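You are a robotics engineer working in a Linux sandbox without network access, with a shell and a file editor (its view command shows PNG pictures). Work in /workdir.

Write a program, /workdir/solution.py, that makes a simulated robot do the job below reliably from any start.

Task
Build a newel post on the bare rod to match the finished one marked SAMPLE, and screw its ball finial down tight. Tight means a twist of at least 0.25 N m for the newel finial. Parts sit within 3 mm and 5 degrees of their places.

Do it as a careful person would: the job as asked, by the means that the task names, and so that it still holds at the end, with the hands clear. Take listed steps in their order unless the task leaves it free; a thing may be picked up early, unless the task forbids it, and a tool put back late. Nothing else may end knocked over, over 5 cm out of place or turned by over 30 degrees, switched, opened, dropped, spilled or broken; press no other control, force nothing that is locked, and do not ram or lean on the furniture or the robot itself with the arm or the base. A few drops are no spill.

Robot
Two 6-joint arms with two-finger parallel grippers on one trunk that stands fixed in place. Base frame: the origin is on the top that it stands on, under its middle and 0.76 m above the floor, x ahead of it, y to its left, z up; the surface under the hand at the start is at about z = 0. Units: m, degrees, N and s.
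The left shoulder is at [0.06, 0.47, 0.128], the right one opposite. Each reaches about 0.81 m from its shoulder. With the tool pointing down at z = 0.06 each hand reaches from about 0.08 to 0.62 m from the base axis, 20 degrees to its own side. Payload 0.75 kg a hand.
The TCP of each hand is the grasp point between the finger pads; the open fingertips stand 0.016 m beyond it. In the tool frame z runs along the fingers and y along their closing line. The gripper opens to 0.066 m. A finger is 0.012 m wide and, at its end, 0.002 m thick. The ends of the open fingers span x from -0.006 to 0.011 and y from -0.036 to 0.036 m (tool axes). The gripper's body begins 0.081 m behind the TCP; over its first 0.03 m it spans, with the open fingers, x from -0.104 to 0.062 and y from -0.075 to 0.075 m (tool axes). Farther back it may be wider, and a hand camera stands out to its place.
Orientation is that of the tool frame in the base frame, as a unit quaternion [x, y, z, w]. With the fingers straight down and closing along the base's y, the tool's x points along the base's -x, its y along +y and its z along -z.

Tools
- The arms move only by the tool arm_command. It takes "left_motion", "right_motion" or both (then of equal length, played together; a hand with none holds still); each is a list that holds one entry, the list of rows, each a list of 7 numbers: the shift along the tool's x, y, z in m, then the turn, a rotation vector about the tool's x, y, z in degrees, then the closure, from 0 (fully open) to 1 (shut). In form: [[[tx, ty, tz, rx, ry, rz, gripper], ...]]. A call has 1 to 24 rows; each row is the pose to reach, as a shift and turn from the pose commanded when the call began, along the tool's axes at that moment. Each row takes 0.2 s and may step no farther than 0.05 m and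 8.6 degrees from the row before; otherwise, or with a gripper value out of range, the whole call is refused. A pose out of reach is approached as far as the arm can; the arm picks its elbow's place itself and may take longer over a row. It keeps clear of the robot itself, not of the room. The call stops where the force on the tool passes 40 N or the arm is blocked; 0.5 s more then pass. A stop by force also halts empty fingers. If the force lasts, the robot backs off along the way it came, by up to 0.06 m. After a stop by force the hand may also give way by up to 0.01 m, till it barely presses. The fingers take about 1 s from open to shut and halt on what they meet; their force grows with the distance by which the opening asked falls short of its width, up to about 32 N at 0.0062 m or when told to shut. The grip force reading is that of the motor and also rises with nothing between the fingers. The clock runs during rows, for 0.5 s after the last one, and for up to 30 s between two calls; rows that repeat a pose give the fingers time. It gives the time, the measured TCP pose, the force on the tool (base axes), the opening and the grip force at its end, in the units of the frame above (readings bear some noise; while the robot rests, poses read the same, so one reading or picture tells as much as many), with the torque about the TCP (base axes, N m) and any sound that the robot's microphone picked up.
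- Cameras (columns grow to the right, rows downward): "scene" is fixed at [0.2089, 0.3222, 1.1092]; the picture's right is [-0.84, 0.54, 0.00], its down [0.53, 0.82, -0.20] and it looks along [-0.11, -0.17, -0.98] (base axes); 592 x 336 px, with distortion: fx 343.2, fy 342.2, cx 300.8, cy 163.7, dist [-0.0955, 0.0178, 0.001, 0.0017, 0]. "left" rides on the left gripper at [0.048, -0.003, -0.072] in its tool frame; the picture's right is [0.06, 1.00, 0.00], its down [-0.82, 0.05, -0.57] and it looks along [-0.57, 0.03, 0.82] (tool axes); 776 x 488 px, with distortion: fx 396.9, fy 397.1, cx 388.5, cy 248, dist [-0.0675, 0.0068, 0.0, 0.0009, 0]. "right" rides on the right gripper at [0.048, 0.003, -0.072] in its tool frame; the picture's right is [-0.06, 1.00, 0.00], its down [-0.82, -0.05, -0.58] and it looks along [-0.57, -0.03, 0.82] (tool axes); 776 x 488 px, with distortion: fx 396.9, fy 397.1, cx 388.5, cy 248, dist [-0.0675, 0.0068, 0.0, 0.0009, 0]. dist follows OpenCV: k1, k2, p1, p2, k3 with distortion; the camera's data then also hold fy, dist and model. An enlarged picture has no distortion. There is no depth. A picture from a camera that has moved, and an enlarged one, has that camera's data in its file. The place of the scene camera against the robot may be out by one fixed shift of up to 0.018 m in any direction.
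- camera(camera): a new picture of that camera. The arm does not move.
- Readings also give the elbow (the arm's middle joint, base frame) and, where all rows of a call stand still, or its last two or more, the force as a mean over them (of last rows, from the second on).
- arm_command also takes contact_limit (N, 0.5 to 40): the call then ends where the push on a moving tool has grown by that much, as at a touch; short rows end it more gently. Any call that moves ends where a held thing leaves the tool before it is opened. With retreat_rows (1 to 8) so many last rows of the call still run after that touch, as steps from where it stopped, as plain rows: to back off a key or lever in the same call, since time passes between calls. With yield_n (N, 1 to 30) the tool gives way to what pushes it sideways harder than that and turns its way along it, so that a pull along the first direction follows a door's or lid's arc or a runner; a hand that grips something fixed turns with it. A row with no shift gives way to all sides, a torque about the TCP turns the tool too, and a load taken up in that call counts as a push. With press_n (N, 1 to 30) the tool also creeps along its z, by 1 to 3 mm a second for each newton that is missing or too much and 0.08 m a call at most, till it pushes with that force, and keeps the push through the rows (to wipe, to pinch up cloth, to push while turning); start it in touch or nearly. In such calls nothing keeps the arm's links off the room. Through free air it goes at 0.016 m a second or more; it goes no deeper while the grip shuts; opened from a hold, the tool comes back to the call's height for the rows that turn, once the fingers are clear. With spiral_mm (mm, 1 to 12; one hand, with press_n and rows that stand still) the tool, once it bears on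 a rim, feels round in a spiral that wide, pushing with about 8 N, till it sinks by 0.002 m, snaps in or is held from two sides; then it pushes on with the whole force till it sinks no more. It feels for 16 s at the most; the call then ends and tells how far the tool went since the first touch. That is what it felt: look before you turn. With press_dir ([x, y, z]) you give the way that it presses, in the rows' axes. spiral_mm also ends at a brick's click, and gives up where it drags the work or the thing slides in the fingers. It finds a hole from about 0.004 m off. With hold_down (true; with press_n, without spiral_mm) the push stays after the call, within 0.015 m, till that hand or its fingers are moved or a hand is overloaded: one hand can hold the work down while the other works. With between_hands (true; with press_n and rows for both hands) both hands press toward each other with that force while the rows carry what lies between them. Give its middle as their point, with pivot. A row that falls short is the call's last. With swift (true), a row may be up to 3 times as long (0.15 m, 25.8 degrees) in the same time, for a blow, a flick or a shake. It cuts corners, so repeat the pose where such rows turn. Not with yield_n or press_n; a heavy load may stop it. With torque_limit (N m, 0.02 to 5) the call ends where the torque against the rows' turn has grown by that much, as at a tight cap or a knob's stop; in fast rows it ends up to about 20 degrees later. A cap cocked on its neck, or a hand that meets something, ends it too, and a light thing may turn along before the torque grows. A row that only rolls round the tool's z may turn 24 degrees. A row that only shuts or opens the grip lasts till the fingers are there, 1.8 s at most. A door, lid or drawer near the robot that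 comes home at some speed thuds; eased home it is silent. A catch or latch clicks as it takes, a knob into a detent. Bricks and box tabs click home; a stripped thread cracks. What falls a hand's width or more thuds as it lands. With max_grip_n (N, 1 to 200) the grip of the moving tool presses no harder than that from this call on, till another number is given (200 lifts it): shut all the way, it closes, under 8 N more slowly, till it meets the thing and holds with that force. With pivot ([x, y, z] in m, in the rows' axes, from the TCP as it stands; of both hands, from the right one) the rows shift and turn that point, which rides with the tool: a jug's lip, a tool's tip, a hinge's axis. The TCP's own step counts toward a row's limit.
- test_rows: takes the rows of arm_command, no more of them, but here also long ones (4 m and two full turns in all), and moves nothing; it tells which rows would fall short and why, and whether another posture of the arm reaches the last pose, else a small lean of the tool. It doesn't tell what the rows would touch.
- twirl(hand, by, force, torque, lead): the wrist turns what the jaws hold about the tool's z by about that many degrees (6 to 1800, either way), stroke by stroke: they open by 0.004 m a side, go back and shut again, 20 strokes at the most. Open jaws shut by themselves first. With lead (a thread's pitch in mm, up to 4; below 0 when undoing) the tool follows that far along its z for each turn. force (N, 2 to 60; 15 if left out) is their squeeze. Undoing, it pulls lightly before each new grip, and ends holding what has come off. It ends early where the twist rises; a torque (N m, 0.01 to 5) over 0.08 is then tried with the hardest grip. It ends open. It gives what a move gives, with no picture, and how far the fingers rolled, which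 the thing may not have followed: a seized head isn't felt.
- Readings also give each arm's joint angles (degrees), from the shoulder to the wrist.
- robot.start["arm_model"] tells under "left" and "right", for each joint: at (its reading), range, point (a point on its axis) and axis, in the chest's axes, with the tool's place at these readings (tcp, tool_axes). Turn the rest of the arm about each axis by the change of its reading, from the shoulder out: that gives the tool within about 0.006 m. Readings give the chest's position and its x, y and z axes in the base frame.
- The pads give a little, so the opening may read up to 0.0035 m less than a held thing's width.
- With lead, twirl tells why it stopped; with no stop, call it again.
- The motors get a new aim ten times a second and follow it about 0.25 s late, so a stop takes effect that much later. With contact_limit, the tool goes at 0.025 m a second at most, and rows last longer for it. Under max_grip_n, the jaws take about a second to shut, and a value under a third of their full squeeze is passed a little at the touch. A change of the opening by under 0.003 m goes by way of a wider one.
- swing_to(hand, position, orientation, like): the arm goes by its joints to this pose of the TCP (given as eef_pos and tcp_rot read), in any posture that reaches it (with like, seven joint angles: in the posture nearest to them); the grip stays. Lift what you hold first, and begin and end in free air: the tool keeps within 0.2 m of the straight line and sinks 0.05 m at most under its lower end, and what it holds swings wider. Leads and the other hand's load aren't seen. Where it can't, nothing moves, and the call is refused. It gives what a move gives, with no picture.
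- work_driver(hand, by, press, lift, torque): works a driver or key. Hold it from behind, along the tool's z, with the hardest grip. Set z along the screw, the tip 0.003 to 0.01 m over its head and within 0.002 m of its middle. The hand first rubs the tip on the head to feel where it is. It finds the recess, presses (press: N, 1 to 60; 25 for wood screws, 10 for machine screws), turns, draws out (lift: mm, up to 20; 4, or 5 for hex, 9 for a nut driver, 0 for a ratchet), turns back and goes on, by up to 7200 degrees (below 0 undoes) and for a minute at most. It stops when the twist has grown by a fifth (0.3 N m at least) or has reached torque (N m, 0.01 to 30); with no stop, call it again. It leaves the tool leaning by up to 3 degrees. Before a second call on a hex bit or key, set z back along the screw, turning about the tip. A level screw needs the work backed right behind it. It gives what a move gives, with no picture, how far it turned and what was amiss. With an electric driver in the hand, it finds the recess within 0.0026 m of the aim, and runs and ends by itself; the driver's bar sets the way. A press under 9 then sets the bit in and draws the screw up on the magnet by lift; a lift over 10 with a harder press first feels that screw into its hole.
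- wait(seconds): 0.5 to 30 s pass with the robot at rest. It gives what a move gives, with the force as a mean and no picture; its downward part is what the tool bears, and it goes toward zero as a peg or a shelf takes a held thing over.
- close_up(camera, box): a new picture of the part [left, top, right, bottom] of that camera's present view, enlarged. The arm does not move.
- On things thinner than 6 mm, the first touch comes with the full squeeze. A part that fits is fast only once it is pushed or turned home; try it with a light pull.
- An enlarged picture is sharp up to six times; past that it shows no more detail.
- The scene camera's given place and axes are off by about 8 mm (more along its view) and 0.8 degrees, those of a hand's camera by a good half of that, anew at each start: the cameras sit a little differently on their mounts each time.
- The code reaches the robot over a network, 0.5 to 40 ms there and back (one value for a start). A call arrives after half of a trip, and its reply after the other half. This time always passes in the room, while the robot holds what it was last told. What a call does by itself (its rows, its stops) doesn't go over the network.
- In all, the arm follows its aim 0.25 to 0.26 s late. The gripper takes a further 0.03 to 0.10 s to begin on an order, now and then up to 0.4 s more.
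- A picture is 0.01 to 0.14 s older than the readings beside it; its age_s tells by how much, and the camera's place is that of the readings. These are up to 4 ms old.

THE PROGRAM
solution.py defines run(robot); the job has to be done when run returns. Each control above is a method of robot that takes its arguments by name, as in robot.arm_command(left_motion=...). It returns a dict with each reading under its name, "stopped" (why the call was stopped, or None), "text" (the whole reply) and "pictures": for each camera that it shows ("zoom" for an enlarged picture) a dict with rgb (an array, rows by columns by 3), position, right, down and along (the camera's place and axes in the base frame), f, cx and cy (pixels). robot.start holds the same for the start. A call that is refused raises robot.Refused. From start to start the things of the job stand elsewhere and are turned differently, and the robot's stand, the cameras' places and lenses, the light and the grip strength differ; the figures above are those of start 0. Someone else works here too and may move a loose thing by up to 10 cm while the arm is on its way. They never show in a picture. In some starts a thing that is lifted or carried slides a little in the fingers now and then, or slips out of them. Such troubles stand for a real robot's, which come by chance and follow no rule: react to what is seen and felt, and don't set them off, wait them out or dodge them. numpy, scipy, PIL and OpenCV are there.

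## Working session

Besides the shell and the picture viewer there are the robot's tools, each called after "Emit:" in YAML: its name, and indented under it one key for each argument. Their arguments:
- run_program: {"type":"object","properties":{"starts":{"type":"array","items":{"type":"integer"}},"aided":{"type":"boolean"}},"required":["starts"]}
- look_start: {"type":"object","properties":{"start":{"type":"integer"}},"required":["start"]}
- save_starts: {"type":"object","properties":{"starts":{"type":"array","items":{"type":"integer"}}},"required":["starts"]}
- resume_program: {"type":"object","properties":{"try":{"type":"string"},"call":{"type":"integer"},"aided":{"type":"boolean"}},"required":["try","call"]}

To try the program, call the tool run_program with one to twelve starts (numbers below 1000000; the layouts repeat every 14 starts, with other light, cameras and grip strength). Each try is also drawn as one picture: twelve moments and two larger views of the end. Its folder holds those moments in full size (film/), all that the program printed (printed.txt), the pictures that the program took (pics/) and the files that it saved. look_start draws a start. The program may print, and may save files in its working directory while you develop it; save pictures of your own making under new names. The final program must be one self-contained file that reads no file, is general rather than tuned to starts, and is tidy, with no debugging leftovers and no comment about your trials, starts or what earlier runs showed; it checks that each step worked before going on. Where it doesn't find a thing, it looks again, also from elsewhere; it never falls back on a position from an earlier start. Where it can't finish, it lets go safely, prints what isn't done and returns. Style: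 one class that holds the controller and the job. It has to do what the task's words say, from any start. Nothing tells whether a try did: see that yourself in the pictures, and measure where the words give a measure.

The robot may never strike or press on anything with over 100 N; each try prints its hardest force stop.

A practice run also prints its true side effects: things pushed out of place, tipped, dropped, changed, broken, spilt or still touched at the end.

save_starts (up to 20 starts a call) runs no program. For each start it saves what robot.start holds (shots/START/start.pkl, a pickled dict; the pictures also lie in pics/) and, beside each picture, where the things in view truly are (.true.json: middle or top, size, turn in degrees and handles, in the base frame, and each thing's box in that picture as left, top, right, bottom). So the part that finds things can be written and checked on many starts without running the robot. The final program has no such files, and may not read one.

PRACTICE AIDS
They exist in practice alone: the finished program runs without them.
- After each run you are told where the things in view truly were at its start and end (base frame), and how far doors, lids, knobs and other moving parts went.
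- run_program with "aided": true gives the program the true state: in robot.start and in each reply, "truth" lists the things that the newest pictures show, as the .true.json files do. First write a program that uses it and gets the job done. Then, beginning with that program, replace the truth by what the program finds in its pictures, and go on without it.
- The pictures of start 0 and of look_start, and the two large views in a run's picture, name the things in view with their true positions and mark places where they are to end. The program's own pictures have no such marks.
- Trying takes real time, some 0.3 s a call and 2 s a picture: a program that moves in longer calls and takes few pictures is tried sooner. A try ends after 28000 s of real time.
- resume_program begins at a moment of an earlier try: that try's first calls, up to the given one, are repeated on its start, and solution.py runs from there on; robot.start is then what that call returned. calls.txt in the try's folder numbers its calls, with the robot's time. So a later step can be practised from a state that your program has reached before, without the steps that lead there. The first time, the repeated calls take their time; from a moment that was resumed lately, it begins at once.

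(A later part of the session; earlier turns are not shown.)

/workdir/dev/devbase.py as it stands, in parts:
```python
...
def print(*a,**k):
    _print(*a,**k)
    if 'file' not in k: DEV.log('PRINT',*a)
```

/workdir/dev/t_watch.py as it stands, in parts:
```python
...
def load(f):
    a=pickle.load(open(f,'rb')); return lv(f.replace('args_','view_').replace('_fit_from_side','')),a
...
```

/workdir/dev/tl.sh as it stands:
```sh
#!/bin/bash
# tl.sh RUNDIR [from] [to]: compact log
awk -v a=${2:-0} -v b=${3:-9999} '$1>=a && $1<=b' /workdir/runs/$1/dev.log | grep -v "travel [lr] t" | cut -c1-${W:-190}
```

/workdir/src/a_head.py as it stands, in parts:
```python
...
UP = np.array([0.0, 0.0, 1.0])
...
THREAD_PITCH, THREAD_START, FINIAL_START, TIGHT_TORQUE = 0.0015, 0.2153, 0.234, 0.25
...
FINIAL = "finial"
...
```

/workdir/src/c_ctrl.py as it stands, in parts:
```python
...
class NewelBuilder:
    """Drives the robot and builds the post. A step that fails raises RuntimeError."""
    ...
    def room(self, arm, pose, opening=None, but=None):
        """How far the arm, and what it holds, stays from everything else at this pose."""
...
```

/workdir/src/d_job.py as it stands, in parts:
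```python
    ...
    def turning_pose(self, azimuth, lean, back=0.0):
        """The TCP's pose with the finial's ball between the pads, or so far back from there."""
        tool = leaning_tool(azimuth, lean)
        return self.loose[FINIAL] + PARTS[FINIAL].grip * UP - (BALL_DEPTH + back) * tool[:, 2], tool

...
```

View /workdir/runs/024_start3/film.png

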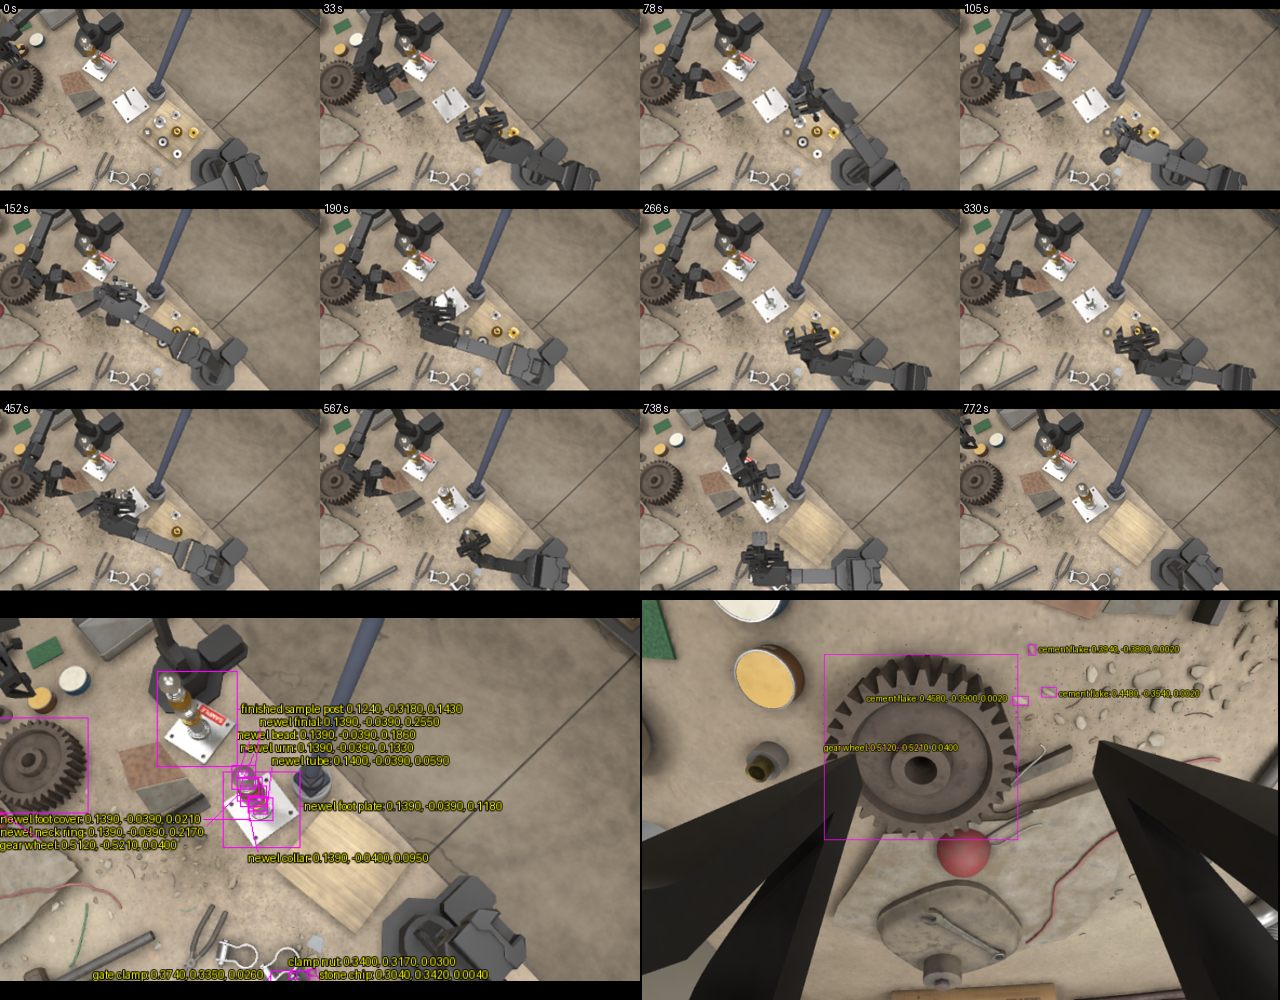

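```bash
cd /workdir && cp solution.py dev/sol_024.py; F='s/stops so far.*//; s/{.*max_grip_n[^}]*}//; s/ Mz [^ ]*//'; W=260 dev/tl.sh 024_start3 33 55 | sed "$F" | cut -c1-200; echo ....;  W=400 dev/tl.sh 024_start3 113 122 | sed "$F"| cut -c1-330; echo ....; dev/tl.sh 024_start3 140 148 | sed "$F"| cut -c1-150; echo; echo START5; dev/tl.sh 024_start5 172 203 | sed "$F"| cut -c1-150
```

```text
34 pick l t 82.1 p [ 92.8 131.3 130.3] az 0 lean 35.4 F [0.0, -2.4, 5.3] w 65.9 0.1  
35 fit_standing [ 98.2 128.4   9.4] 0.82 col 1.0
36 pick l t 84.1 p [ 91.1 128.4  72.7] az -0 lean 35.0 F [-0.9, -2.0, 4.1] w 65.9 0.1  
37 fit_standing [ 98.4 128.8  12.5] 0.77 col 1.0
38 pick l t 86.0 p [ 91.9 129.7  48.5] az 0 lean 35.1 F [-1.7, -3.5, 5.4] w 65.9 0.1  
39 fit_standing [ 98.2 128.9  13.1] 0.71 col 1.0
40 pick l t 88.1 p [ 92.  128.9  30.5] az 0 lean 35.1 F [-2.0, -1.9, 6.6] w 65.8 0.1  
41 fit_standing [ 97.9 129.2  15.8] 0.64 col 1.0
42 pick>settle l t 89.3 p [ 92.5 130.2  30.9] az 0 lean 35.2 F [1.3, 0.4, -7.7] w 65.9 0.0  
43 pick>settle l t 90.1 p [ 91.  128.6  32.4] az -0 lean 34.7 F [-0.2, -0.5, -7.1] w 65.9 0.1  
44 pick>set_jaws l t 91.6 p [ 90.6 127.8  33.1] az -0 lean 34.7 F [1.4, 2.4, 0.5] w 58.2 32.8  
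46 pick>rise l t 94.4 p [ 89.1 128.1 169.6] az -0 lean 34.6 F [-1.0, -1.2, 5.9] w 0.0 25.1  stopped in row 9 (left hand): the held thing left the tool; the commanded pose is now the measured one
46 PRINT Setback: the foot cover slipped out of the fingers.
47 free_hand>set_jaws l t 97.3 p [ 88.9 127.7 169.1] az -0 lean 34.5 F [0.7, 4.2, -2.4] w 65.5 0.0  
48 free_hand>rise l t 99.2 p [ 88.1 128.8 267.4] az -1 lean 33.5 F [0.7, 0.0, -7.9] w 65.5 0.1  
55 LOOSE {'tube': ([144, 300, 15], 11), 'urn': ([158, 216, 15], 10), 'bead': ([74, 222, 15], 11), 'neck ring': ([21, 158, 15], 11), 'finial': ([181, 134, 15], 10), 'foot cover': ([103, 129, 15], 12)}
55 PLAN foot cover rod az -135 grip 20 30 room 18.9
....
113 pick l t 214.2 p [150.9 305.1 154.5] az -125 lean 44.1 F [1.5, 1.0, 5.8] w 54.0 0.0  
114 fit_standing [141.6 299.3   9.4] 0.93 col 1.0
115 pick l t 216.2 p [148.1 304.1  94.1] az -125 lean 44.1 F [1.8, 1.1, 5.5] w 54.0 0.0  
116 fit_standing [141.  299.3  10.9] 0.89 col 1.0
117 pick l t 218.0 p [148.  304.1  71.1] az -125 lean 44.3 F [1.3, -0.9, 5.8] w 54.0 0.0  
118 fit_standing [141.2 299.4  11.8] 0.83 col 1.0
119 pick l t 219.8 p [148.2 304.2  61.8] az -125 lean 44.2 F [1.4, 0.2, 6.3] w 54.0 0.0  left hand out of reach, approached as far as the arm can: row 4 (row 4: the arm would meet the robot's body; short by 0.006 m and 0.0 degrees)
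119 PRINT Setback: the left arm was stopped: a pose was out of reach.
120 free_hand>set_jaws l t 222.1 p [149.2 302.9  62.3] az -125 lean 44.4 F [-0.1, -1.7, 1.9] w 65.5 0.0  
121 free_hand>rise l t 224.9 p [142.7 308.7 269.4] az -125 lean 43.9 F [1.1, -2.1, -5.9] w 66.0 0.1  
....
140 fit_standing [141.4 299.6  12.7] 0.66 col 1.0
141 pick>settle l t 254.7 p [148.  303.7  52.5] az -145 lean 44.3 F [6.8, -4.8, -5.5] w 54.0 0.2  
142 pick>set_jaws l t 256.4 p [147.6 304.2  53.2] az -145 lean 44.1 F [3.8, -3.1, -1.2] w 36.7 32.4  
144 pick>rise l t 259.0 p [148.4 305.2 189.3] az -144 lean 43.4 F [1.2, 0.1, 5.4] w 0.0 24.5  stopped in row 7 (left hand): the held thing left the to
144 PRINT Setback: the tube slipped out of the fingers.
145 free_hand>set_jaws l t 261.5 p [148.4 305.2 189. ] az -144 lean 43.3 F [-0.2, -0.1, 0.2] w 66.3 0.0  
146 free_hand>rise l t 263.1 p [146.1 306.9 271.5] az -144 lean 43.0 F [0.4, -2.1, -6.9] w 66.3 0.1  
148 LOOSE {'urn': ([158, 216, 15], 10), 'bead': ([74, 222, 15], 11), 'neck ring': ([21, 158, 15], 11), 'finial': ([181, 134, 15], 10), 'tube': ([146, 
148 PLAN tube rod az -135 grip -160 44 room 21.1

START5
172 fit_standing [153.4 201.9  13.1] 0.82 col 1.0
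173 pick>settle l t 285.2 p [156.7 210.2  54.4] az -105 lean 43.9 F [-4.6, 8.3, 0.9] w 65.8 0.1  
174 pick>set_jaws l t 287.1 p [157.6 209.5  54.7] az -105 lean 43.9 F [-6.4, 4.4, 2.3] w 56.2 26.6  
176 pick>rise l t 289.4 p [155.9 211.  194.1] az -105 lean 43.9 F [0.1, -0.9, -8.6] w 56.2 27.3  
177 fit_tip [-0.2 -0.1 -0.6] 0.62
179 fit_post [151.3 -11.5  -0.7] tip [155.8 -14.4 236.2] yaw -0.6 0.87 rod 0.63 plate 0.98
180 bring_over_rod l t 294.3 p [160.   -5.3 299.6] az -134 lean 43.7 F [8.2, -16.2, 7.2] w 55.7 26.1  
181 fit_tip [-0.3  0.3  1.9] 0.72
181 fit_from_side [-1.6  3.8  2. ] [-1.  -0.6 -0. ] 0.68 col 1.0
181 WATCH True corr [1. 1. 2.] [-0.2  0.2  0. ] foot-tip [ 3.1  0.  23.7] tilt 0.3 true (array([ 2.,  0., 21.]), 4)
182 thread l t 296.7 p [157.3  -5.  286.8] az -134 lean 43.7 F [8.3, -15.2, 5.9] w 55.7 26.0  
183 fit_tip [-0.2  0.2  0.3] 0.79
183 fit_from_side [-2.1  2.2 -0. ] [ 1.8  1.6 -0. ] 0.53 col 1.0
183 WATCH True corr [-0. -0. -0.] [ 0.1 -0.1 -0. ] foot-tip [ 0.3  0.4 10.9] tilt 0.4 true (array([-1.,  1.,  9.]), 4)
184 thread>settle l t 298.6 p [157.2  -5.2 280.7] az -134 lean 43.8 F [8.9, -14.6, 5.8] w 55.7 26.4  
185 thread l t 300.9 p [157.5  -4.8 272.8] az -134 lean 44.7 F [9.1, -14.6, 10.1] w 55.7 25.6  
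186 fit_from_side [-2.2  1.7  0.1] [ 1.7  1.6 -0. ] 0.53 col 1.0
186 WATCH True corr [-0.3 -0.3  0.1] [ 0. -0.  0.] foot-tip [ 0.6 -1.1 -2.9] tilt 1.6 true (array([ 0.,  0., -4.]), 3)
187 thread l t 303.2 p [156.7  -3.8 292.3] az -134 lean 43.7 F [-6.4, 14.0, -9.4] w 55.7 25.8  
188 thread l t 304.2 p [159.6  -6.  289.6] az -134 lean 43.8 F [-6.3, 11.5, -6.2] w 55.7 25.5  
189 fit_tip [-0.2  0.3  0. ] 0.74
189 fit_from_side [-1.5  1.7  0.1] [-0.8 -1.2  0. ] 0.58 col 1.0
189 WATCH True corr [0.1 0.1 0.1] [ 0.2 -0.2  0. ] foot-tip [ 2.9 -1.4 13.9] tilt 0.8 true (array([ 2., -1., 12.]), 3)
190 thread>settle l t 306.3 p [159.8  -6.3 280.1] az -134 lean 43.8 F [2.1, -4.2, 5.6] w 55.7 25.5  
191 thread>settle l t 307.0 p [159.1  -6.7 278.6] az -134 lean 44.1 F [7.6, -15.0, 4.7] w 55.7 25.9  
192 thread>settle l t 307.7 p [159.1  -5.5 281.1] az -134 lean 44.1 F [-1.3, 1.2, -7.7] w 55.7 25.6  
193 thread>settle l t 308.4 p [158.6  -6.  279.1] az -134 lean 44.2 F [8.5, -14.3, 3.8] w 55.7 26.3  
194 thread l t 310.7 p [158.   -6.2 261.9] az -134 lean 44.0 F [8.8, -14.9, 4.9] w 55.7 25.7  
195 fit_from_side [-2.2  2.3 -0.8] [1.2 1.4 0. ] 0.60 col 1.0
195 WATCH True corr [-0.  -0.  -0.8] [-0.2  0.2  0. ] foot-tip [  0.9  -1.4 -14.6] tilt 0.1 true (array([  0.,  -1., -16.]), 4)
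196 lower l t 313.5 p [157.4  -6.3 238.3] az -134 lean 44.7 F [6.7, -2.4, 13.5] w 55.7 25.7  
197 lower l t 315.6 p [156.9  -5.9 211.4] az -135 lean 44.8 F [2.1, 3.0, 11.5] w 55.7 25.9  
197 PRINT Setback: the urn stuck on the rod.
198 free_hand>set_jaws l t 317.1 p [157.4  -6.6 202.3] az -134 lean 44.4 F [0.3, 1.2, 2.9] w 66.0 0.1  
199 free_hand l t 319.2 p [186.1  22.6 247. ] az -134 lean 44.6 F [-1.4, 0.8, -7.4] w 66.0 0.1  
200 free_hand>rise l t 320.1 p [186.   23.7 270.7] az -134 lean 44.5 F [-1.5, -0.6, -7.3] w 66.0 0.1  
202 fit_post [150.3 -10.6  -2.1] tip [155.6 -14.  234.9] yaw -0.6 0.86 rod 0.67 plate 0.99
203 fit_from_side [-0.3 -0.5 -4.2] [-0.3  0.3 -0. ] 0.80 col 1.0
203 HEIGHT urn 0.8
203 ===== bead real 606
```

```bash
cd /workdir && cat > dev/st.py <<'E'
# load a checkpoint offline: d=state('024_start5/state_314')
import sys,glob,pickle,re
exec(''.join(open(f).read() for f in sorted(glob.glob('/workdir/src/[a-y]*.py'))))
np.set_printoptions(precision=1,suppress=True,linewidth=170)
def state(p):
    s=pickle.load(open(glob.glob('/workdir/runs/'+p+'*')[0],'rb')); d=NewelBuilder.__new__(NewelBuilder); d.__dict__.update(s); d.robot=SimpleNamespace(start=s['start0']); return d
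E
cat > /tmp/d.py <<'E'
exec(open('/workdir/dev/st.py').read())
for p in ('024_start5/state_323','024_start3/state_392'):
    d=state(p); print(p,d.tr['foot plate']['centre'],[a.post.position*1000 for a in d.arms],d.sample*1000,[a.offsets for a in d.arms])
    for arm in d.arms:
      d.loose[FINIAL]=arm.post.position+FINIAL_START*UP
      for lean in (0,10,20,-10,-20):
        print(arm.hand[0],'%3d'%lean,' '.join('%3d'%max(-9,min(99,1000*min(d.room(arm,(d.turning_pose(az,lean)[0]+r*UP,d.turning_pose(az,lean)[1]),but=FINIAL) for r in (-.012,.01)))) if d.room(arm,d.turning_pose(az,lean),but=FINIAL)>-1 else '  x' for az in range(180,-180,-15)))
print('     ',' '.join('%3d'%(az%360) for az in range(180,-180,-15)))
E
python3 /tmp/d.py; dev/tl.sh 024_start3 398 425 | cut -c1-120;  dev/tl.sh 024_start3 460 484 | grep -v "wring>sweep" | cut -c1-130
```

```text
024_start5/state_323 [0.156, -0.011, 0.118] [array([151.7, -10.4,   2.2]), array([153.6, -14.4,   1.5])] [ 114.8 -336.4    0. ] [array([ 0. ,  0.3,  0. , -0.3,  1.7, -2.9]), array([-0. ,  0.4,  0.4, -1.5,  1.1,  0.6])]
l   0   x   x   x   x   x   x   x   x   x   x   x   x   x   x   x   x   x   x   x   x   x   x   x   x
l  10   x   x   x   x   x   x   x   x   x   x   x   x  -9  -9  12  24  24   x  24  24  24  24  24  -9
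l  20   x   x   x   x   x   x   x   x   x   x   x   x  -9  -9   7  19  21   x  24  24  24  24  24  -9
l -10  -9  23  23  23  23  23  23  23  23  23  23  -9   x   x   x   x   x   x   x   x   x   x   x   x
l -20  16  14  14  23  23  23  23  23  23  23  23  -9   x   x   x   x   x   x   x   x   x   x   x   x
r   0   2   2   2   2   2   2   2   x   2   2   2   2   2   2   2   2   2   2   2   2   2   2   2   2
r  10  -6   2  11  19  24  24  23   x  23  23  23   0  -9  -9  -4  -9   x   x   x   x   x   x   x  -9
r  20  -9   3  20  23  23  23  23   x  23  20  23  -1  -9  -9  -9   x   x   x   x   x   x   x   x   x
r -10  12   3  -4  -9   x   x   x   x   x   x   x  -9  -6   2  11  19  23  23  23  23  23  22  22  19
r -20  18   6  -9   x   x   x   x   x   x   x   x   x  -9   3  20  22  22  22  22  22  22  22  22  13
024_start3/state_392 [0.139, -0.039, 0.118] [array([149.6, -39.3,  -0.4]), array([147.9, -46.3,  -0.1])] [ 128.1 -323.     0. ] [array([ 0. ,  0.1, -0.1,  0.1, -2.3,  1. ]), array([-0. , -0.1,  0.1, -2.3, -0.6,  0.1])]
l   0   x   x   x   x   x   x   x   x   x   x   x   x   x   x   x   x   x   x   x   x   x   x   x   x
l  10   x   x   x   x   x   x   x   x   x   x   x   x   x   x   x  -9  -9   x  22  -9  -9   x   x   x
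l  20   x   x   x   x   x   x   x   x   x   x   x   x   x  -9  -9  15  20   x  21  22  21  21   x   x
l -10   x   x   x  -9  -9  21  21  -9  -9   x   x   x   x   x   x   x   x   x   x   x   x   x   x   x
l -20   x  -9  14  20  20  20  20  20  20  20   x   x   x   x   x   x   x   x   x   x   x   x   x   x
r   0  -9  -9  -9  -9  -9  -9   0   x   0   0   0  -8  -9  -9  -9  -9  -9  -9  -9  -9  -9  -9  -9  -9
r  10  -9  -9  -9  -9  -8   2   7   x   3   4   3   8  -4  -9  -9  -9  -9  -9  -9  -9  -9  -9  -9  -9
r  20  -9  -9  -9  -8   0   7  13   x  15  13  13  16  -8  -9  -9  -9   x   x   x   x   x   x   x  -9
r -10  -9  -9  -9  -9  -9  -9  -9   x  -9  -9  -9  -9  -9  -9  -9  -9  -9  -7  -9  -9  -9  -9  -9  -9
r -20  -4  -2  -9  -9   x   x   x   x   x   x   x  -9  -9  -9  -9  -9   0  -8  -9  -9  -9  -9  -9  -9
      180 165 150 135 120 105  90  75  60  45  30  15   0 345 330 315 300 285 270 255 240 225 210 195
398 fit_tip [ 0.8 -0.8 -2.4] 0.69
398 fit_from_side [1.9 3.  4.2] [ 0.4 -0.3 -0. ] 0.80 col 1.0
398 HEIGHT finial 9.2
401 BALL [146.6 -42.4 236.5] [(-110.0, 0.234), (-95.0, 0.0)]
402 tighten>tighten>reach_ball r t 611.4 p [139.1 -39.6 304.2] az 170 lean -9.8 F [1.8, 20.7, 10.6] Mz -0.02 w 66.1 0.1 
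403 BALL [146.8 -42.2 236.5] [(-110.0, 0.234), (-95.0, 0.0)]
404 tighten>tighten>reach_ball r t 612.7 p [142.6 -41.6 289. ] az 170 lean -10.2 F [2.0, 19.2, 8.2] Mz -0.04 w 66.1 0.0 
405 BALL [146.9 -42.2 236.5] [(-110.0, 0.234), (-95.0, 0.0)]
406 tighten>tighten>reach_ball r t 614.0 p [146.4 -41.8 277.6] az 170 lean -9.7 F [2.3, 18.1, 8.4] Mz -0.03 w 66.1 0.0  
407 tighten>tighten>run_down>regrip>sweep r t 617.1 p [148.1 -41.4 281. ] az 70 lean -9.4 F [-4.5, -18.2, -10.8] Mz -0.0
408 BALL [146.5 -42.  236.2] [(-110.0, 0.234), (-95.0, 0.0)]
409 tighten>tighten>run_down>regrip>sweep r t 618.2 p [147.6 -41.2 278.2] az 70 lean -10.2 F [-1.9, -9.9, -4.3] Mz -0.05
409 TWIST -0.04
410 tighten>tighten>run_down>regrip>settle r t 618.9 p [147.1 -40.7 277. ] az 70 lean -10.1 F [5.2, 22.0, 12.0] Mz 0.04 
411 tighten>tighten>run_down>regrip>set_jaws r t 621.7 p [146.7 -41.7 278.3] az 70 lean -10.1 F [0.2, -1.6, -1.4] Mz -0.
412 tighten>tighten>run_down>sweep r t 624.9 p [146.  -41.4 276.8] az 130 lean -9.9 F [-2.9, -15.9, -4.2] Mz 0.08 w 45.9
413 tighten>tighten>run_down>set_jaws r t 626.9 p [146.  -41.4 277.3] az 130 lean -9.6 F [-0.4, -3.1, -1.7] Mz 0.02 w 59
414 tighten>tighten>run_down>regrip>sweep r t 630.0 p [148.2 -41.7 279.8] az 69 lean -9.7 F [-4.0, -17.4, -11.3] Mz 0.0 
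415 BALL [146.9 -42.1 234.9] [(-49.0, 0.233), (-95.0, 0.0)]
416 tighten>tighten>run_down>regrip>sweep r t 631.1 p [147.7 -41.6 275.4] az 70 lean -10.3 F [1.3, 5.5, 6.8] Mz -0.06 w 
416 TWIST -0.08
417 tighten>tighten>run_down>regrip>settle r t 631.8 p [147.3 -40.9 275.3] az 70 lean -10.0 F [1.3, 5.3, -1.1] Mz 0.05 w
418 tighten>tighten>run_down>regrip>set_jaws r t 634.2 p [147.4 -40.3 278.5] az 70 lean -9.3 F [0.3, 1.3, -1.4] Mz -0.02
419 tighten>tighten>run_down>sweep r t 637.5 p [145.8 -40.8 276.2] az 130 lean -9.6 F [-2.2, -11.5, -2.6] Mz 0.11 w 46.7
420 tighten>tighten>run_down>set_jaws r t 639.5 p [145.8 -41.  276.7] az 130 lean -9.5 F [-1.6, -12.3, -8.3] Mz 0.05 w 5
421 tighten>tighten>run_down>regrip>sweep r t 642.6 p [147.7 -41.3 278.1] az 69 lean -9.5 F [-4.1, -18.7, -10.4] Mz 0.0 
422 BALL [146.5 -42.3 233.6] [(14.0, 0.232), (-95.0, 0.0)]
423 tighten>tighten>run_down>regrip>sweep r t 643.7 p [148.  -40.6 269.8] az 70 lean -10.4 F [2.8, 10.3, 7.0] Mz 0.03 w 
423 TWIST 0.02
424 tighten>tighten>run_down>regrip>settle r t 644.6 p [146.3 -40.8 275.5] az 70 lean -10.0 F [0.3, 0.8, -6.3] Mz -0.01 
425 tighten>tighten>run_down>regrip>set_jaws r t 646.8 p [147.1 -41.3 276.9] az 70 lean -9.6 F [4.4, 17.9, 3.2] Mz 0.04 
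460 tighten>tighten>run_down>regrip>sweep r t 726.9 p [147.8 -41.1 272.5] az 70 lean -9.9 F [-3.1, -18.7, -10.5] Mz 0.01 w 59.8 0.
461 BALL [146.9 -42.2 227.6] [(-31.0, 0.225), (-95.0, 0.0)]
462 tighten>tighten>run_down>regrip>sweep r t 727.9 p [147.1 -40.8 267.9] az 70 lean -10.3 F [4.2, 21.3, 9.7] Mz 0.03 w 59.8 0.1 {
462 TWIST 0.02
463 tighten>tighten>run_down>regrip>settle r t 728.7 p [147.  -41.7 268.8] az 70 lean -9.9 F [3.1, 17.3, 6.9] Mz -0.01 w 59.8 0.0 
464 tighten>tighten>run_down>regrip>set_jaws r t 731.1 p [147.  -42.2 269.3] az 70 lean -10.0 F [3.9, 13.2, 3.5] Mz 0.04 w 45.8 9.
465 tighten>tighten>run_down>sweep r t 738.4 p [146.9 -42.6 268.4] az -29 lean -10.1 F [-3.0, -11.9, -6.2] Mz -0.22 w 45.7 9.2 {'s
466 tighten>tighten>run_down>set_jaws r t 740.8 p [147.  -42.5 268.7] az -29 lean -10.0 F [-3.0, -8.3, -6.4] Mz -0.02 w 59.7 0.1 {
467 tighten>tighten>wring>regrip>sweep r t 742.4 p [145.8 -43.4 278.8] az 71 lean -8.7 F [-3.4, -18.0, -11.2] Mz 0.01 w 59.7 0.0 {
468 BALL [146.7 -42.5 227.2] [(-130.0, 0.225), (-95.0, 0.0)]
469 tighten>tighten>wring>regrip>sweep r t 744.0 p [147.3 -42.3 271.4] az 65 lean -9.7 F [3.8, 17.6, 9.3] Mz 0.02 w 59.7 0.0 {'swi
469 TWIST -0.01
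470 tighten>tighten>wring>regrip>settle r t 744.8 p [147.5 -42.2 269.5] az 64 lean -9.8 F [0.8, 3.9, 4.9] Mz 0.05 w 59.7 0.0  
471 tighten>tighten>wring>regrip>set_jaws r t 746.3 p [147.1 -41.7 268.6] az 64 lean -9.8 F [1.2, 1.4, 8.1] Mz 0.1 w 46.0 32.8 {'m
472 TWIST 0.18
473 TWIST 0.26
474 TWIST 0.27
475 TWIST 0.31
476 TWIST 0.35
477 TWIST 0.45
478 TWIST 0.50
479 tighten>tighten>set_jaws r t 756.1 p [146.8 -43.7 265.9] az 36 lean -9.0 F [2.5, 7.5, 3.6] Mz -0.04 w 66.1 0.0 {'max_grip_n': 
480 tighten>tighten>sweep r t 758.8 p [145.4 -42.9 268.6] az 170 lean -9.8 F [-0.6, -13.9, -8.5] Mz 0.09 w 66.1 0.0 {'swift': True
481 tighten>tighten r t 760.9 p [134.4 -40.3 327.2] az 170 lean -9.8 F [-0.6, -18.2, -12.3] Mz 0.07 w 66.1 0.0  
483 fit_tip [-0.7 -0.1 -0.4] 0.62
483 fit_from_side [ 2.9  4.1 -4.5] [-0.2 -0.   0. ] 0.84 col 1.0
483 HEIGHT finial 0.5
483 PRINT The post is built, and its finial is screwed down with 0.51 N m.
```

```bash
cd /workdir && ls && wc -l src/* && cat src/a_head.py
```

```text
__pycache__
dev
m_scene.png
mk.sh
pics
runs
shots
solution.py
src
start0
v.png
v1.png
  244 src/a_head.py
  500 src/b_vision.py
  320 src/c_ctrl.py
  511 src/d_job.py
    3 src/z_tail.py
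 1578 total
"""Build a newel post on the bare rod to match the sample, and screw its finial tight.

One hand carries the parts with its fingers leaning, so that its camera looks straight down
and the rod passes the gripper while a part is lowered to its seat. The hand that reaches
over the rod upright then turns the finial down. Lengths are in metres, angles in degrees.
"""
import functools
import itertools
from types import SimpleNamespace

import cv2
import numpy as np
from scipy.optimize import least_squares, linear_sum_assignment
from scipy.spatial.distance import cdist
from scipy.spatial.transform import Rotation

UP = np.array([0.0, 0.0, 1.0])

# The arm: link lengths, joint ranges, and how far a joint rests from its command.
ELBOW_OFFSET, UPPER_ARM, FOREARM, WRIST_TO_TCP, LINK_RADIUS = 0.06, 0.30, 0.30, 0.20, 0.033
LEAST_REACH = 0.175
JOINT_LOW = np.array([-175.0, -104.0, 2.0, -175.0, -105.0, -175.0])
JOINT_HIGH = np.array([175.0, 70.0, 178.0, 175.0, 126.0, 175.0])
JOINT_PLAY = np.array([0.13, 0.92, 0.50, 0.13, 0.20, 0.18])
JOINT_SAG = np.array([0.0, -1.13, -0.45, 0.0, 0.0, 0.0])
JOINT_SCATTER = np.array([0.09, 0.14, 0.21, 0.16, 0.18, 0.14])
SAG_PER_METRE = np.array([0.4, 3.0, 2.0, 1.0, 1.0, 1.0])
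FULL_OPENING = 0.066
PAD_X = 0.0025
PINCH = np.array([PAD_X, 0.0, 0.009])
BALL_DEPTH = 0.006

# The robot's own mast and arm bases, as upright cylinders (x, y, radius, top). The mast is taken
# stouter than it is, since a hand knows its place against it only to a centimetre.
ROBOT_POSTS = [(0.0, 0.0, 0.055, 0.04), (0.0, 0.0, 0.042, 0.09), (0.0, 0.0, 0.032, 1.0),
               (0.06, 0.47, 0.105, 0.025), (0.06, 0.47, 0.075, 0.16),
               (0.06, -0.47, 0.105, 0.025), (0.06, -0.47, 0.075, 0.16)]

# Outline of a fingertip in tool axes (y from the inner face), as the hand camera sees it.
FINGER_OUTLINE = np.array([[0.0147, 0.0050, -0.010], [0.0077, 0.0002, 0.016],
                           [-0.0027, 0.0002, 0.016], [-0.0096, 0.0019, -0.006]])

# The foot plate with its rod, and the board that the parts wait on.
PLATE_HALF, PLATE_TOP, FIRST_SEAT, BOLT_OFFSET, BOLT_RADIUS = 0.07, 0.008, 0.010, 0.0542, 0.0054
ROD_RADIUS, ROD_TIP_RADIUS, ROD_TOP, TIP_POINTS = 0.005, 0.004, 0.237, 24
BOARD_TOP, BORE_RIM, POST_RADIUS = 0.015, 0.0075, 0.03
THREAD_PITCH, THREAD_START, FINIAL_START, TIGHT_TORQUE = 0.0015, 0.2153, 0.234, 0.25

# The lean of the fingers that lets the rod pass the gripper, and a height that clears both posts.
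THREADING_LEAN, CLEAR_HEIGHT = 44, 0.36
ATTEMPTS = 6

# Lengths of confirmed edge that hint at a part, and that leave no doubt of it.
FAINT, PLAIN = 0.035, 0.07

# Where a hand looks for things on its own side of the bench, the nearest place first.
SEARCH_SPOTS = [(0.12, 0.17), (0.14, 0.28), (0.2, 0.05), (0.26, 0.22), (0.06, 0.14), (0.3, 0.0)]


def turned_part(outline, circles, grip, brass=False):
    """A part of revolution: outline and crisp circles as (radius, height), and where to hold it."""
    outline = np.array(outline, float)
    return SimpleNamespace(outline=outline, circles=circles, grip=grip, brass=brass,
                           radius=outline[:, 0].max(), height=outline[-1, 1])


def ball_outline(radius, middle, latitude):
    """Outline of a ball from this latitude up to its top."""
    angles = np.radians(np.linspace(latitude, 90, 21))
    return list(zip(radius * np.cos(angles), middle + radius * np.sin(angles)))


FINIAL = "finial"
PARTS = {
    "foot cover": turned_part(
        [(0.030, 0.0003), (0.030, 0.0140), (0.0263, 0.0144), (0.0263, 0.0181), (0.0225, 0.0185),
         (0.0225, 0.022)], [(BORE_RIM, 0.022), (0.0222, 0.022), (0.026, 0.0182)], 0.009),
    "tube": turned_part(
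        [(0.019, 0.0), (0.019, 0.055)], [(BORE_RIM, 0.055), (0.019, 0.055)], 0.035),
    "collar": turned_part(
        [(0.0255, 0.0003), (0.0255, 0.0128), (0.0217, 0.0132), (0.0217, 0.016)],
        [(BORE_RIM, 0.016), (0.0214, 0.016)], 0.009, brass=True),
    "urn": turned_part(
        [(0.018, 0.0), (0.0172, 0.005), (0.0142, 0.011), (0.021, 0.0183), (0.0275, 0.029), (0.0288, 0.036),
         (0.0288, 0.040), (0.0257, 0.0465), (0.018, 0.053), (0.018, 0.060)],
        [(BORE_RIM, 0.060), (0.018, 0.060)], 0.037),
    "bead": turned_part(
        [(0.0135, 0.0), (0.0186, 0.004), (0.0223, 0.009), (0.0242, 0.0135), (0.026, 0.0165), (0.0249, 0.0198),
         (0.0267, 0.023), (0.0249, 0.0262), (0.026, 0.0295), (0.0242, 0.0325), (0.0223, 0.037), (0.0186, 0.042),
         (0.0135, 0.046)], [(BORE_RIM, 0.046)], 0.023, brass=True),
    "neck ring": turned_part(
        [(0.022, 0.0003), (0.022, 0.0128), (0.0187, 0.0132), (0.0187, 0.016)],
        [(BORE_RIM, 0.016), (0.0184, 0.016)], 0.009),
    FINIAL: turned_part(
        [(0.0152, 0.0), (0.0152, 0.0068), (0.0122, 0.008)] + ball_outline(0.0236, 0.0357, -61),
        [], 0.0357),
}


def top_of(stack):
    """The height that these parts come to on the plate."""
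    return FIRST_SEAT + sum(PARTS[name].height for name in stack)


def stacked(stack):
    """The rod with these parts on it, from the plate up, as one part."""
    outlines = [PARTS[name].outline * [1, 0.9999] + [0, top_of(stack[:i])] for i, name in enumerate(stack)]
    if FINIAL not in stack:
        outlines.append([(ROD_RADIUS, top_of(stack)), (ROD_RADIUS, ROD_TOP)])
    return turned_part(np.vstack(outlines), [], 0.0)


# ---------------------------------------------------------------- geometry

def turn(axis, degrees):
    """The rotation matrix about the x, y or z axis."""
    i, j = {"x": (1, 2), "y": (2, 0), "z": (0, 1)}[axis]
    matrix = np.eye(3)
    matrix[i, i] = matrix[j, j] = np.cos(np.radians(degrees))
    matrix[j, i] = np.sin(np.radians(degrees))
    matrix[i, j] = -matrix[j, i]
    return matrix


def from_rotvec(degrees):
    return Rotation.from_rotvec(degrees, degrees=True).as_matrix()


def to_rotvec(matrix):
    return Rotation.from_matrix(matrix).as_rotvec(degrees=True)


def unit(vector):
    return vector / (np.linalg.norm(vector, axis=-1, keepdims=True) + 1e-12)


def heading(azimuth):
    return np.array([np.cos(np.radians(azimuth)), np.sin(np.radians(azimuth)), 0.0])


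def bearing(vector):
    return np.degrees(np.arctan2(vector[1], vector[0]))


def fan(step, widest):
    """Angles to both sides of 0, the smallest first."""
    return sorted(range(-widest, widest + 1, step), key=abs)


def straight_line(start, end, step, angle):
    """Poses on the straight way between two poses, at most this step and this angle apart."""
    spin = to_rotvec(start[1].T @ end[1])
    count = int(max(np.linalg.norm(end[0] - start[0]) / step, np.linalg.norm(spin) / angle)) + 1
    return [(start[0] + (end[0] - start[0]) * t, start[1] @ from_rotvec(spin * t))
            for t in np.arange(1, count + 1) / count]


def leaning_tool(azimuth, lean):
    """Tool axes with level jaws, the fingers leaning toward the azimuth and the camera on top."""
    return turn("z", azimuth) @ turn("y", 180 - lean) @ turn("z", 180)


def tool_angles(tool):
    """The azimuth and the lean of a tool with level jaws."""
    azimuth = bearing(np.cross(UP, tool[:, 1]))
    return azimuth, np.degrees(np.arctan2(tool[:, 2] @ heading(azimuth), -tool[2, 2]))


def forward_kinematics(arm, q):
    axes = turn("z", arm.sense * q[0]) @ turn("y", q[1])
    point = arm.shoulder + axes @ [ELBOW_OFFSET, 0, UPPER_ARM]
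    axes = axes @ turn("y", q[2])
    point = point + FOREARM * axes[:, 2]
    axes = axes @ turn("z", arm.sense * q[3]) @ turn("y", q[4]) @ turn("z", arm.sense * q[5])
    return point + WRIST_TO_TCP * axes[:, 2], axes


def inverse_kinematics(arm, point, axes, margin=0.0):
    """Joint angles with the wrist bent forward, or None where the pose is out of reach."""
    wrist = point - WRIST_TO_TCP * axes[:, 2] - arm.shoulder
    reach, upper = np.linalg.norm(wrist), np.hypot(ELBOW_OFFSET, UPPER_ARM)
    if reach > upper + FOREARM - 0.001 - 0.002 * margin:
        return None
    crook = np.degrees(np.arctan2(ELBOW_OFFSET, UPPER_ARM))
    at_shoulder = np.degrees(np.arccos((upper**2 + reach**2 - FOREARM**2) / (2 * upper * reach)))
    at_elbow = np.degrees(np.arccos((upper**2 + FOREARM**2 - reach**2) / (2 * upper * FOREARM)))
    waist = bearing(wrist)
    shoulder = np.degrees(np.arctan2(np.hypot(*wrist[:2]), wrist[2])) - at_shoulder - crook
    elbow = 180 - at_elbow + crook
    rest = (turn("z", waist) @ turn("y", shoulder + elbow)).T @ axes
    q = np.array([arm.sense * waist, shoulder, elbow, arm.sense * bearing(rest[:, 2]),
                  np.degrees(np.arccos(np.clip(rest[2, 2], -1, 1))),
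                  arm.sense * bearing([-rest[2, 0], rest[2, 1]])])
    return q if np.all(q > JOINT_LOW + margin) and np.all(q < JOINT_HIGH - margin) else None


def box_points(x, y, z, counts):
    grids = [np.linspace(*span, count) for span, count in zip((x, y, z), counts)]
    return np.stack(np.meshgrid(*grids), -1).reshape(-1, 3)


def surface_points(part):
    """Points on a cylinder round the part, in its own axes."""
    return np.array([part.radius * heading(angle) + height * UP
                     for angle in range(0, 360, 30) for height in (0, part.height)])


@functools.cache
def finger_points(opening):
    """Points over both fingers, in tool axes."""
    points = [(x, side * (opening / 2 + y), 0.016 - 0.068 * t)
              for t in np.linspace(0, 1, 9) for side in (-1, 1)
              for x in (-0.003 - 0.023 * t, PAD_X, 0.008 + 0.020 * t)
              for y in (0.004 * t, 0.003 + 0.010 * t + 0.014 * t * t)]
    roots = [box_points((-0.022, 0.022), (side * opening / 2, side * (opening / 2 + 0.028)),
                        (-0.081, -0.05), (3, 3, 3)) for side in (-1, 1)]
    return np.vstack([points] + roots)


HAND_BODY = np.vstack([
    box_points((-0.032, 0.024), (-0.075, 0.075), (-0.111, -0.081), (4, 11, 2)),
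    box_points((-0.035, 0.024), (-0.035, 0.035), (-0.23, -0.11), (3, 4, 7)),
    box_points((0.044, 0.062), (-0.012, 0.012), (-0.090, -0.070), (2, 3, 2)),
    [(x, y, z) for y in (-0.023, 0.0, 0.023)
     for x, z in ((-0.103, -0.094), (-0.113, -0.116), (-0.084, -0.103), (-0.064, -0.112))]])


def link_points(arm, q):
    """Points along the middle of the upper arm and the forearm."""
    upper = turn("z", arm.sense * q[0]) @ turn("y", q[1])
    elbow = arm.shoulder + upper @ [ELBOW_OFFSET, 0, UPPER_ARM]
    return np.vstack([arm.shoulder + np.outer(np.linspace(0.15, UPPER_ARM, 6), upper[:, 2]),
                      elbow + np.outer(np.linspace(0, FOREARM, 11), (upper @ turn("y", q[2]))[:, 2])])


def gap_to_posts(points, posts):
    """Least distance from the points to upright cylinders given as (x, y, radius, top)."""
    posts = np.asarray(posts, float)
    sideways = np.linalg.norm(points[:, None, :2] - posts[:, :2], axis=2) - posts[:, 2]
    above = points[:, 2:] - posts[:, 3]
    outside = np.hypot(np.maximum(sideways, 0), np.maximum(above, 0))
    return (outside + np.minimum(np.maximum(sideways, above), 0)).min()
```

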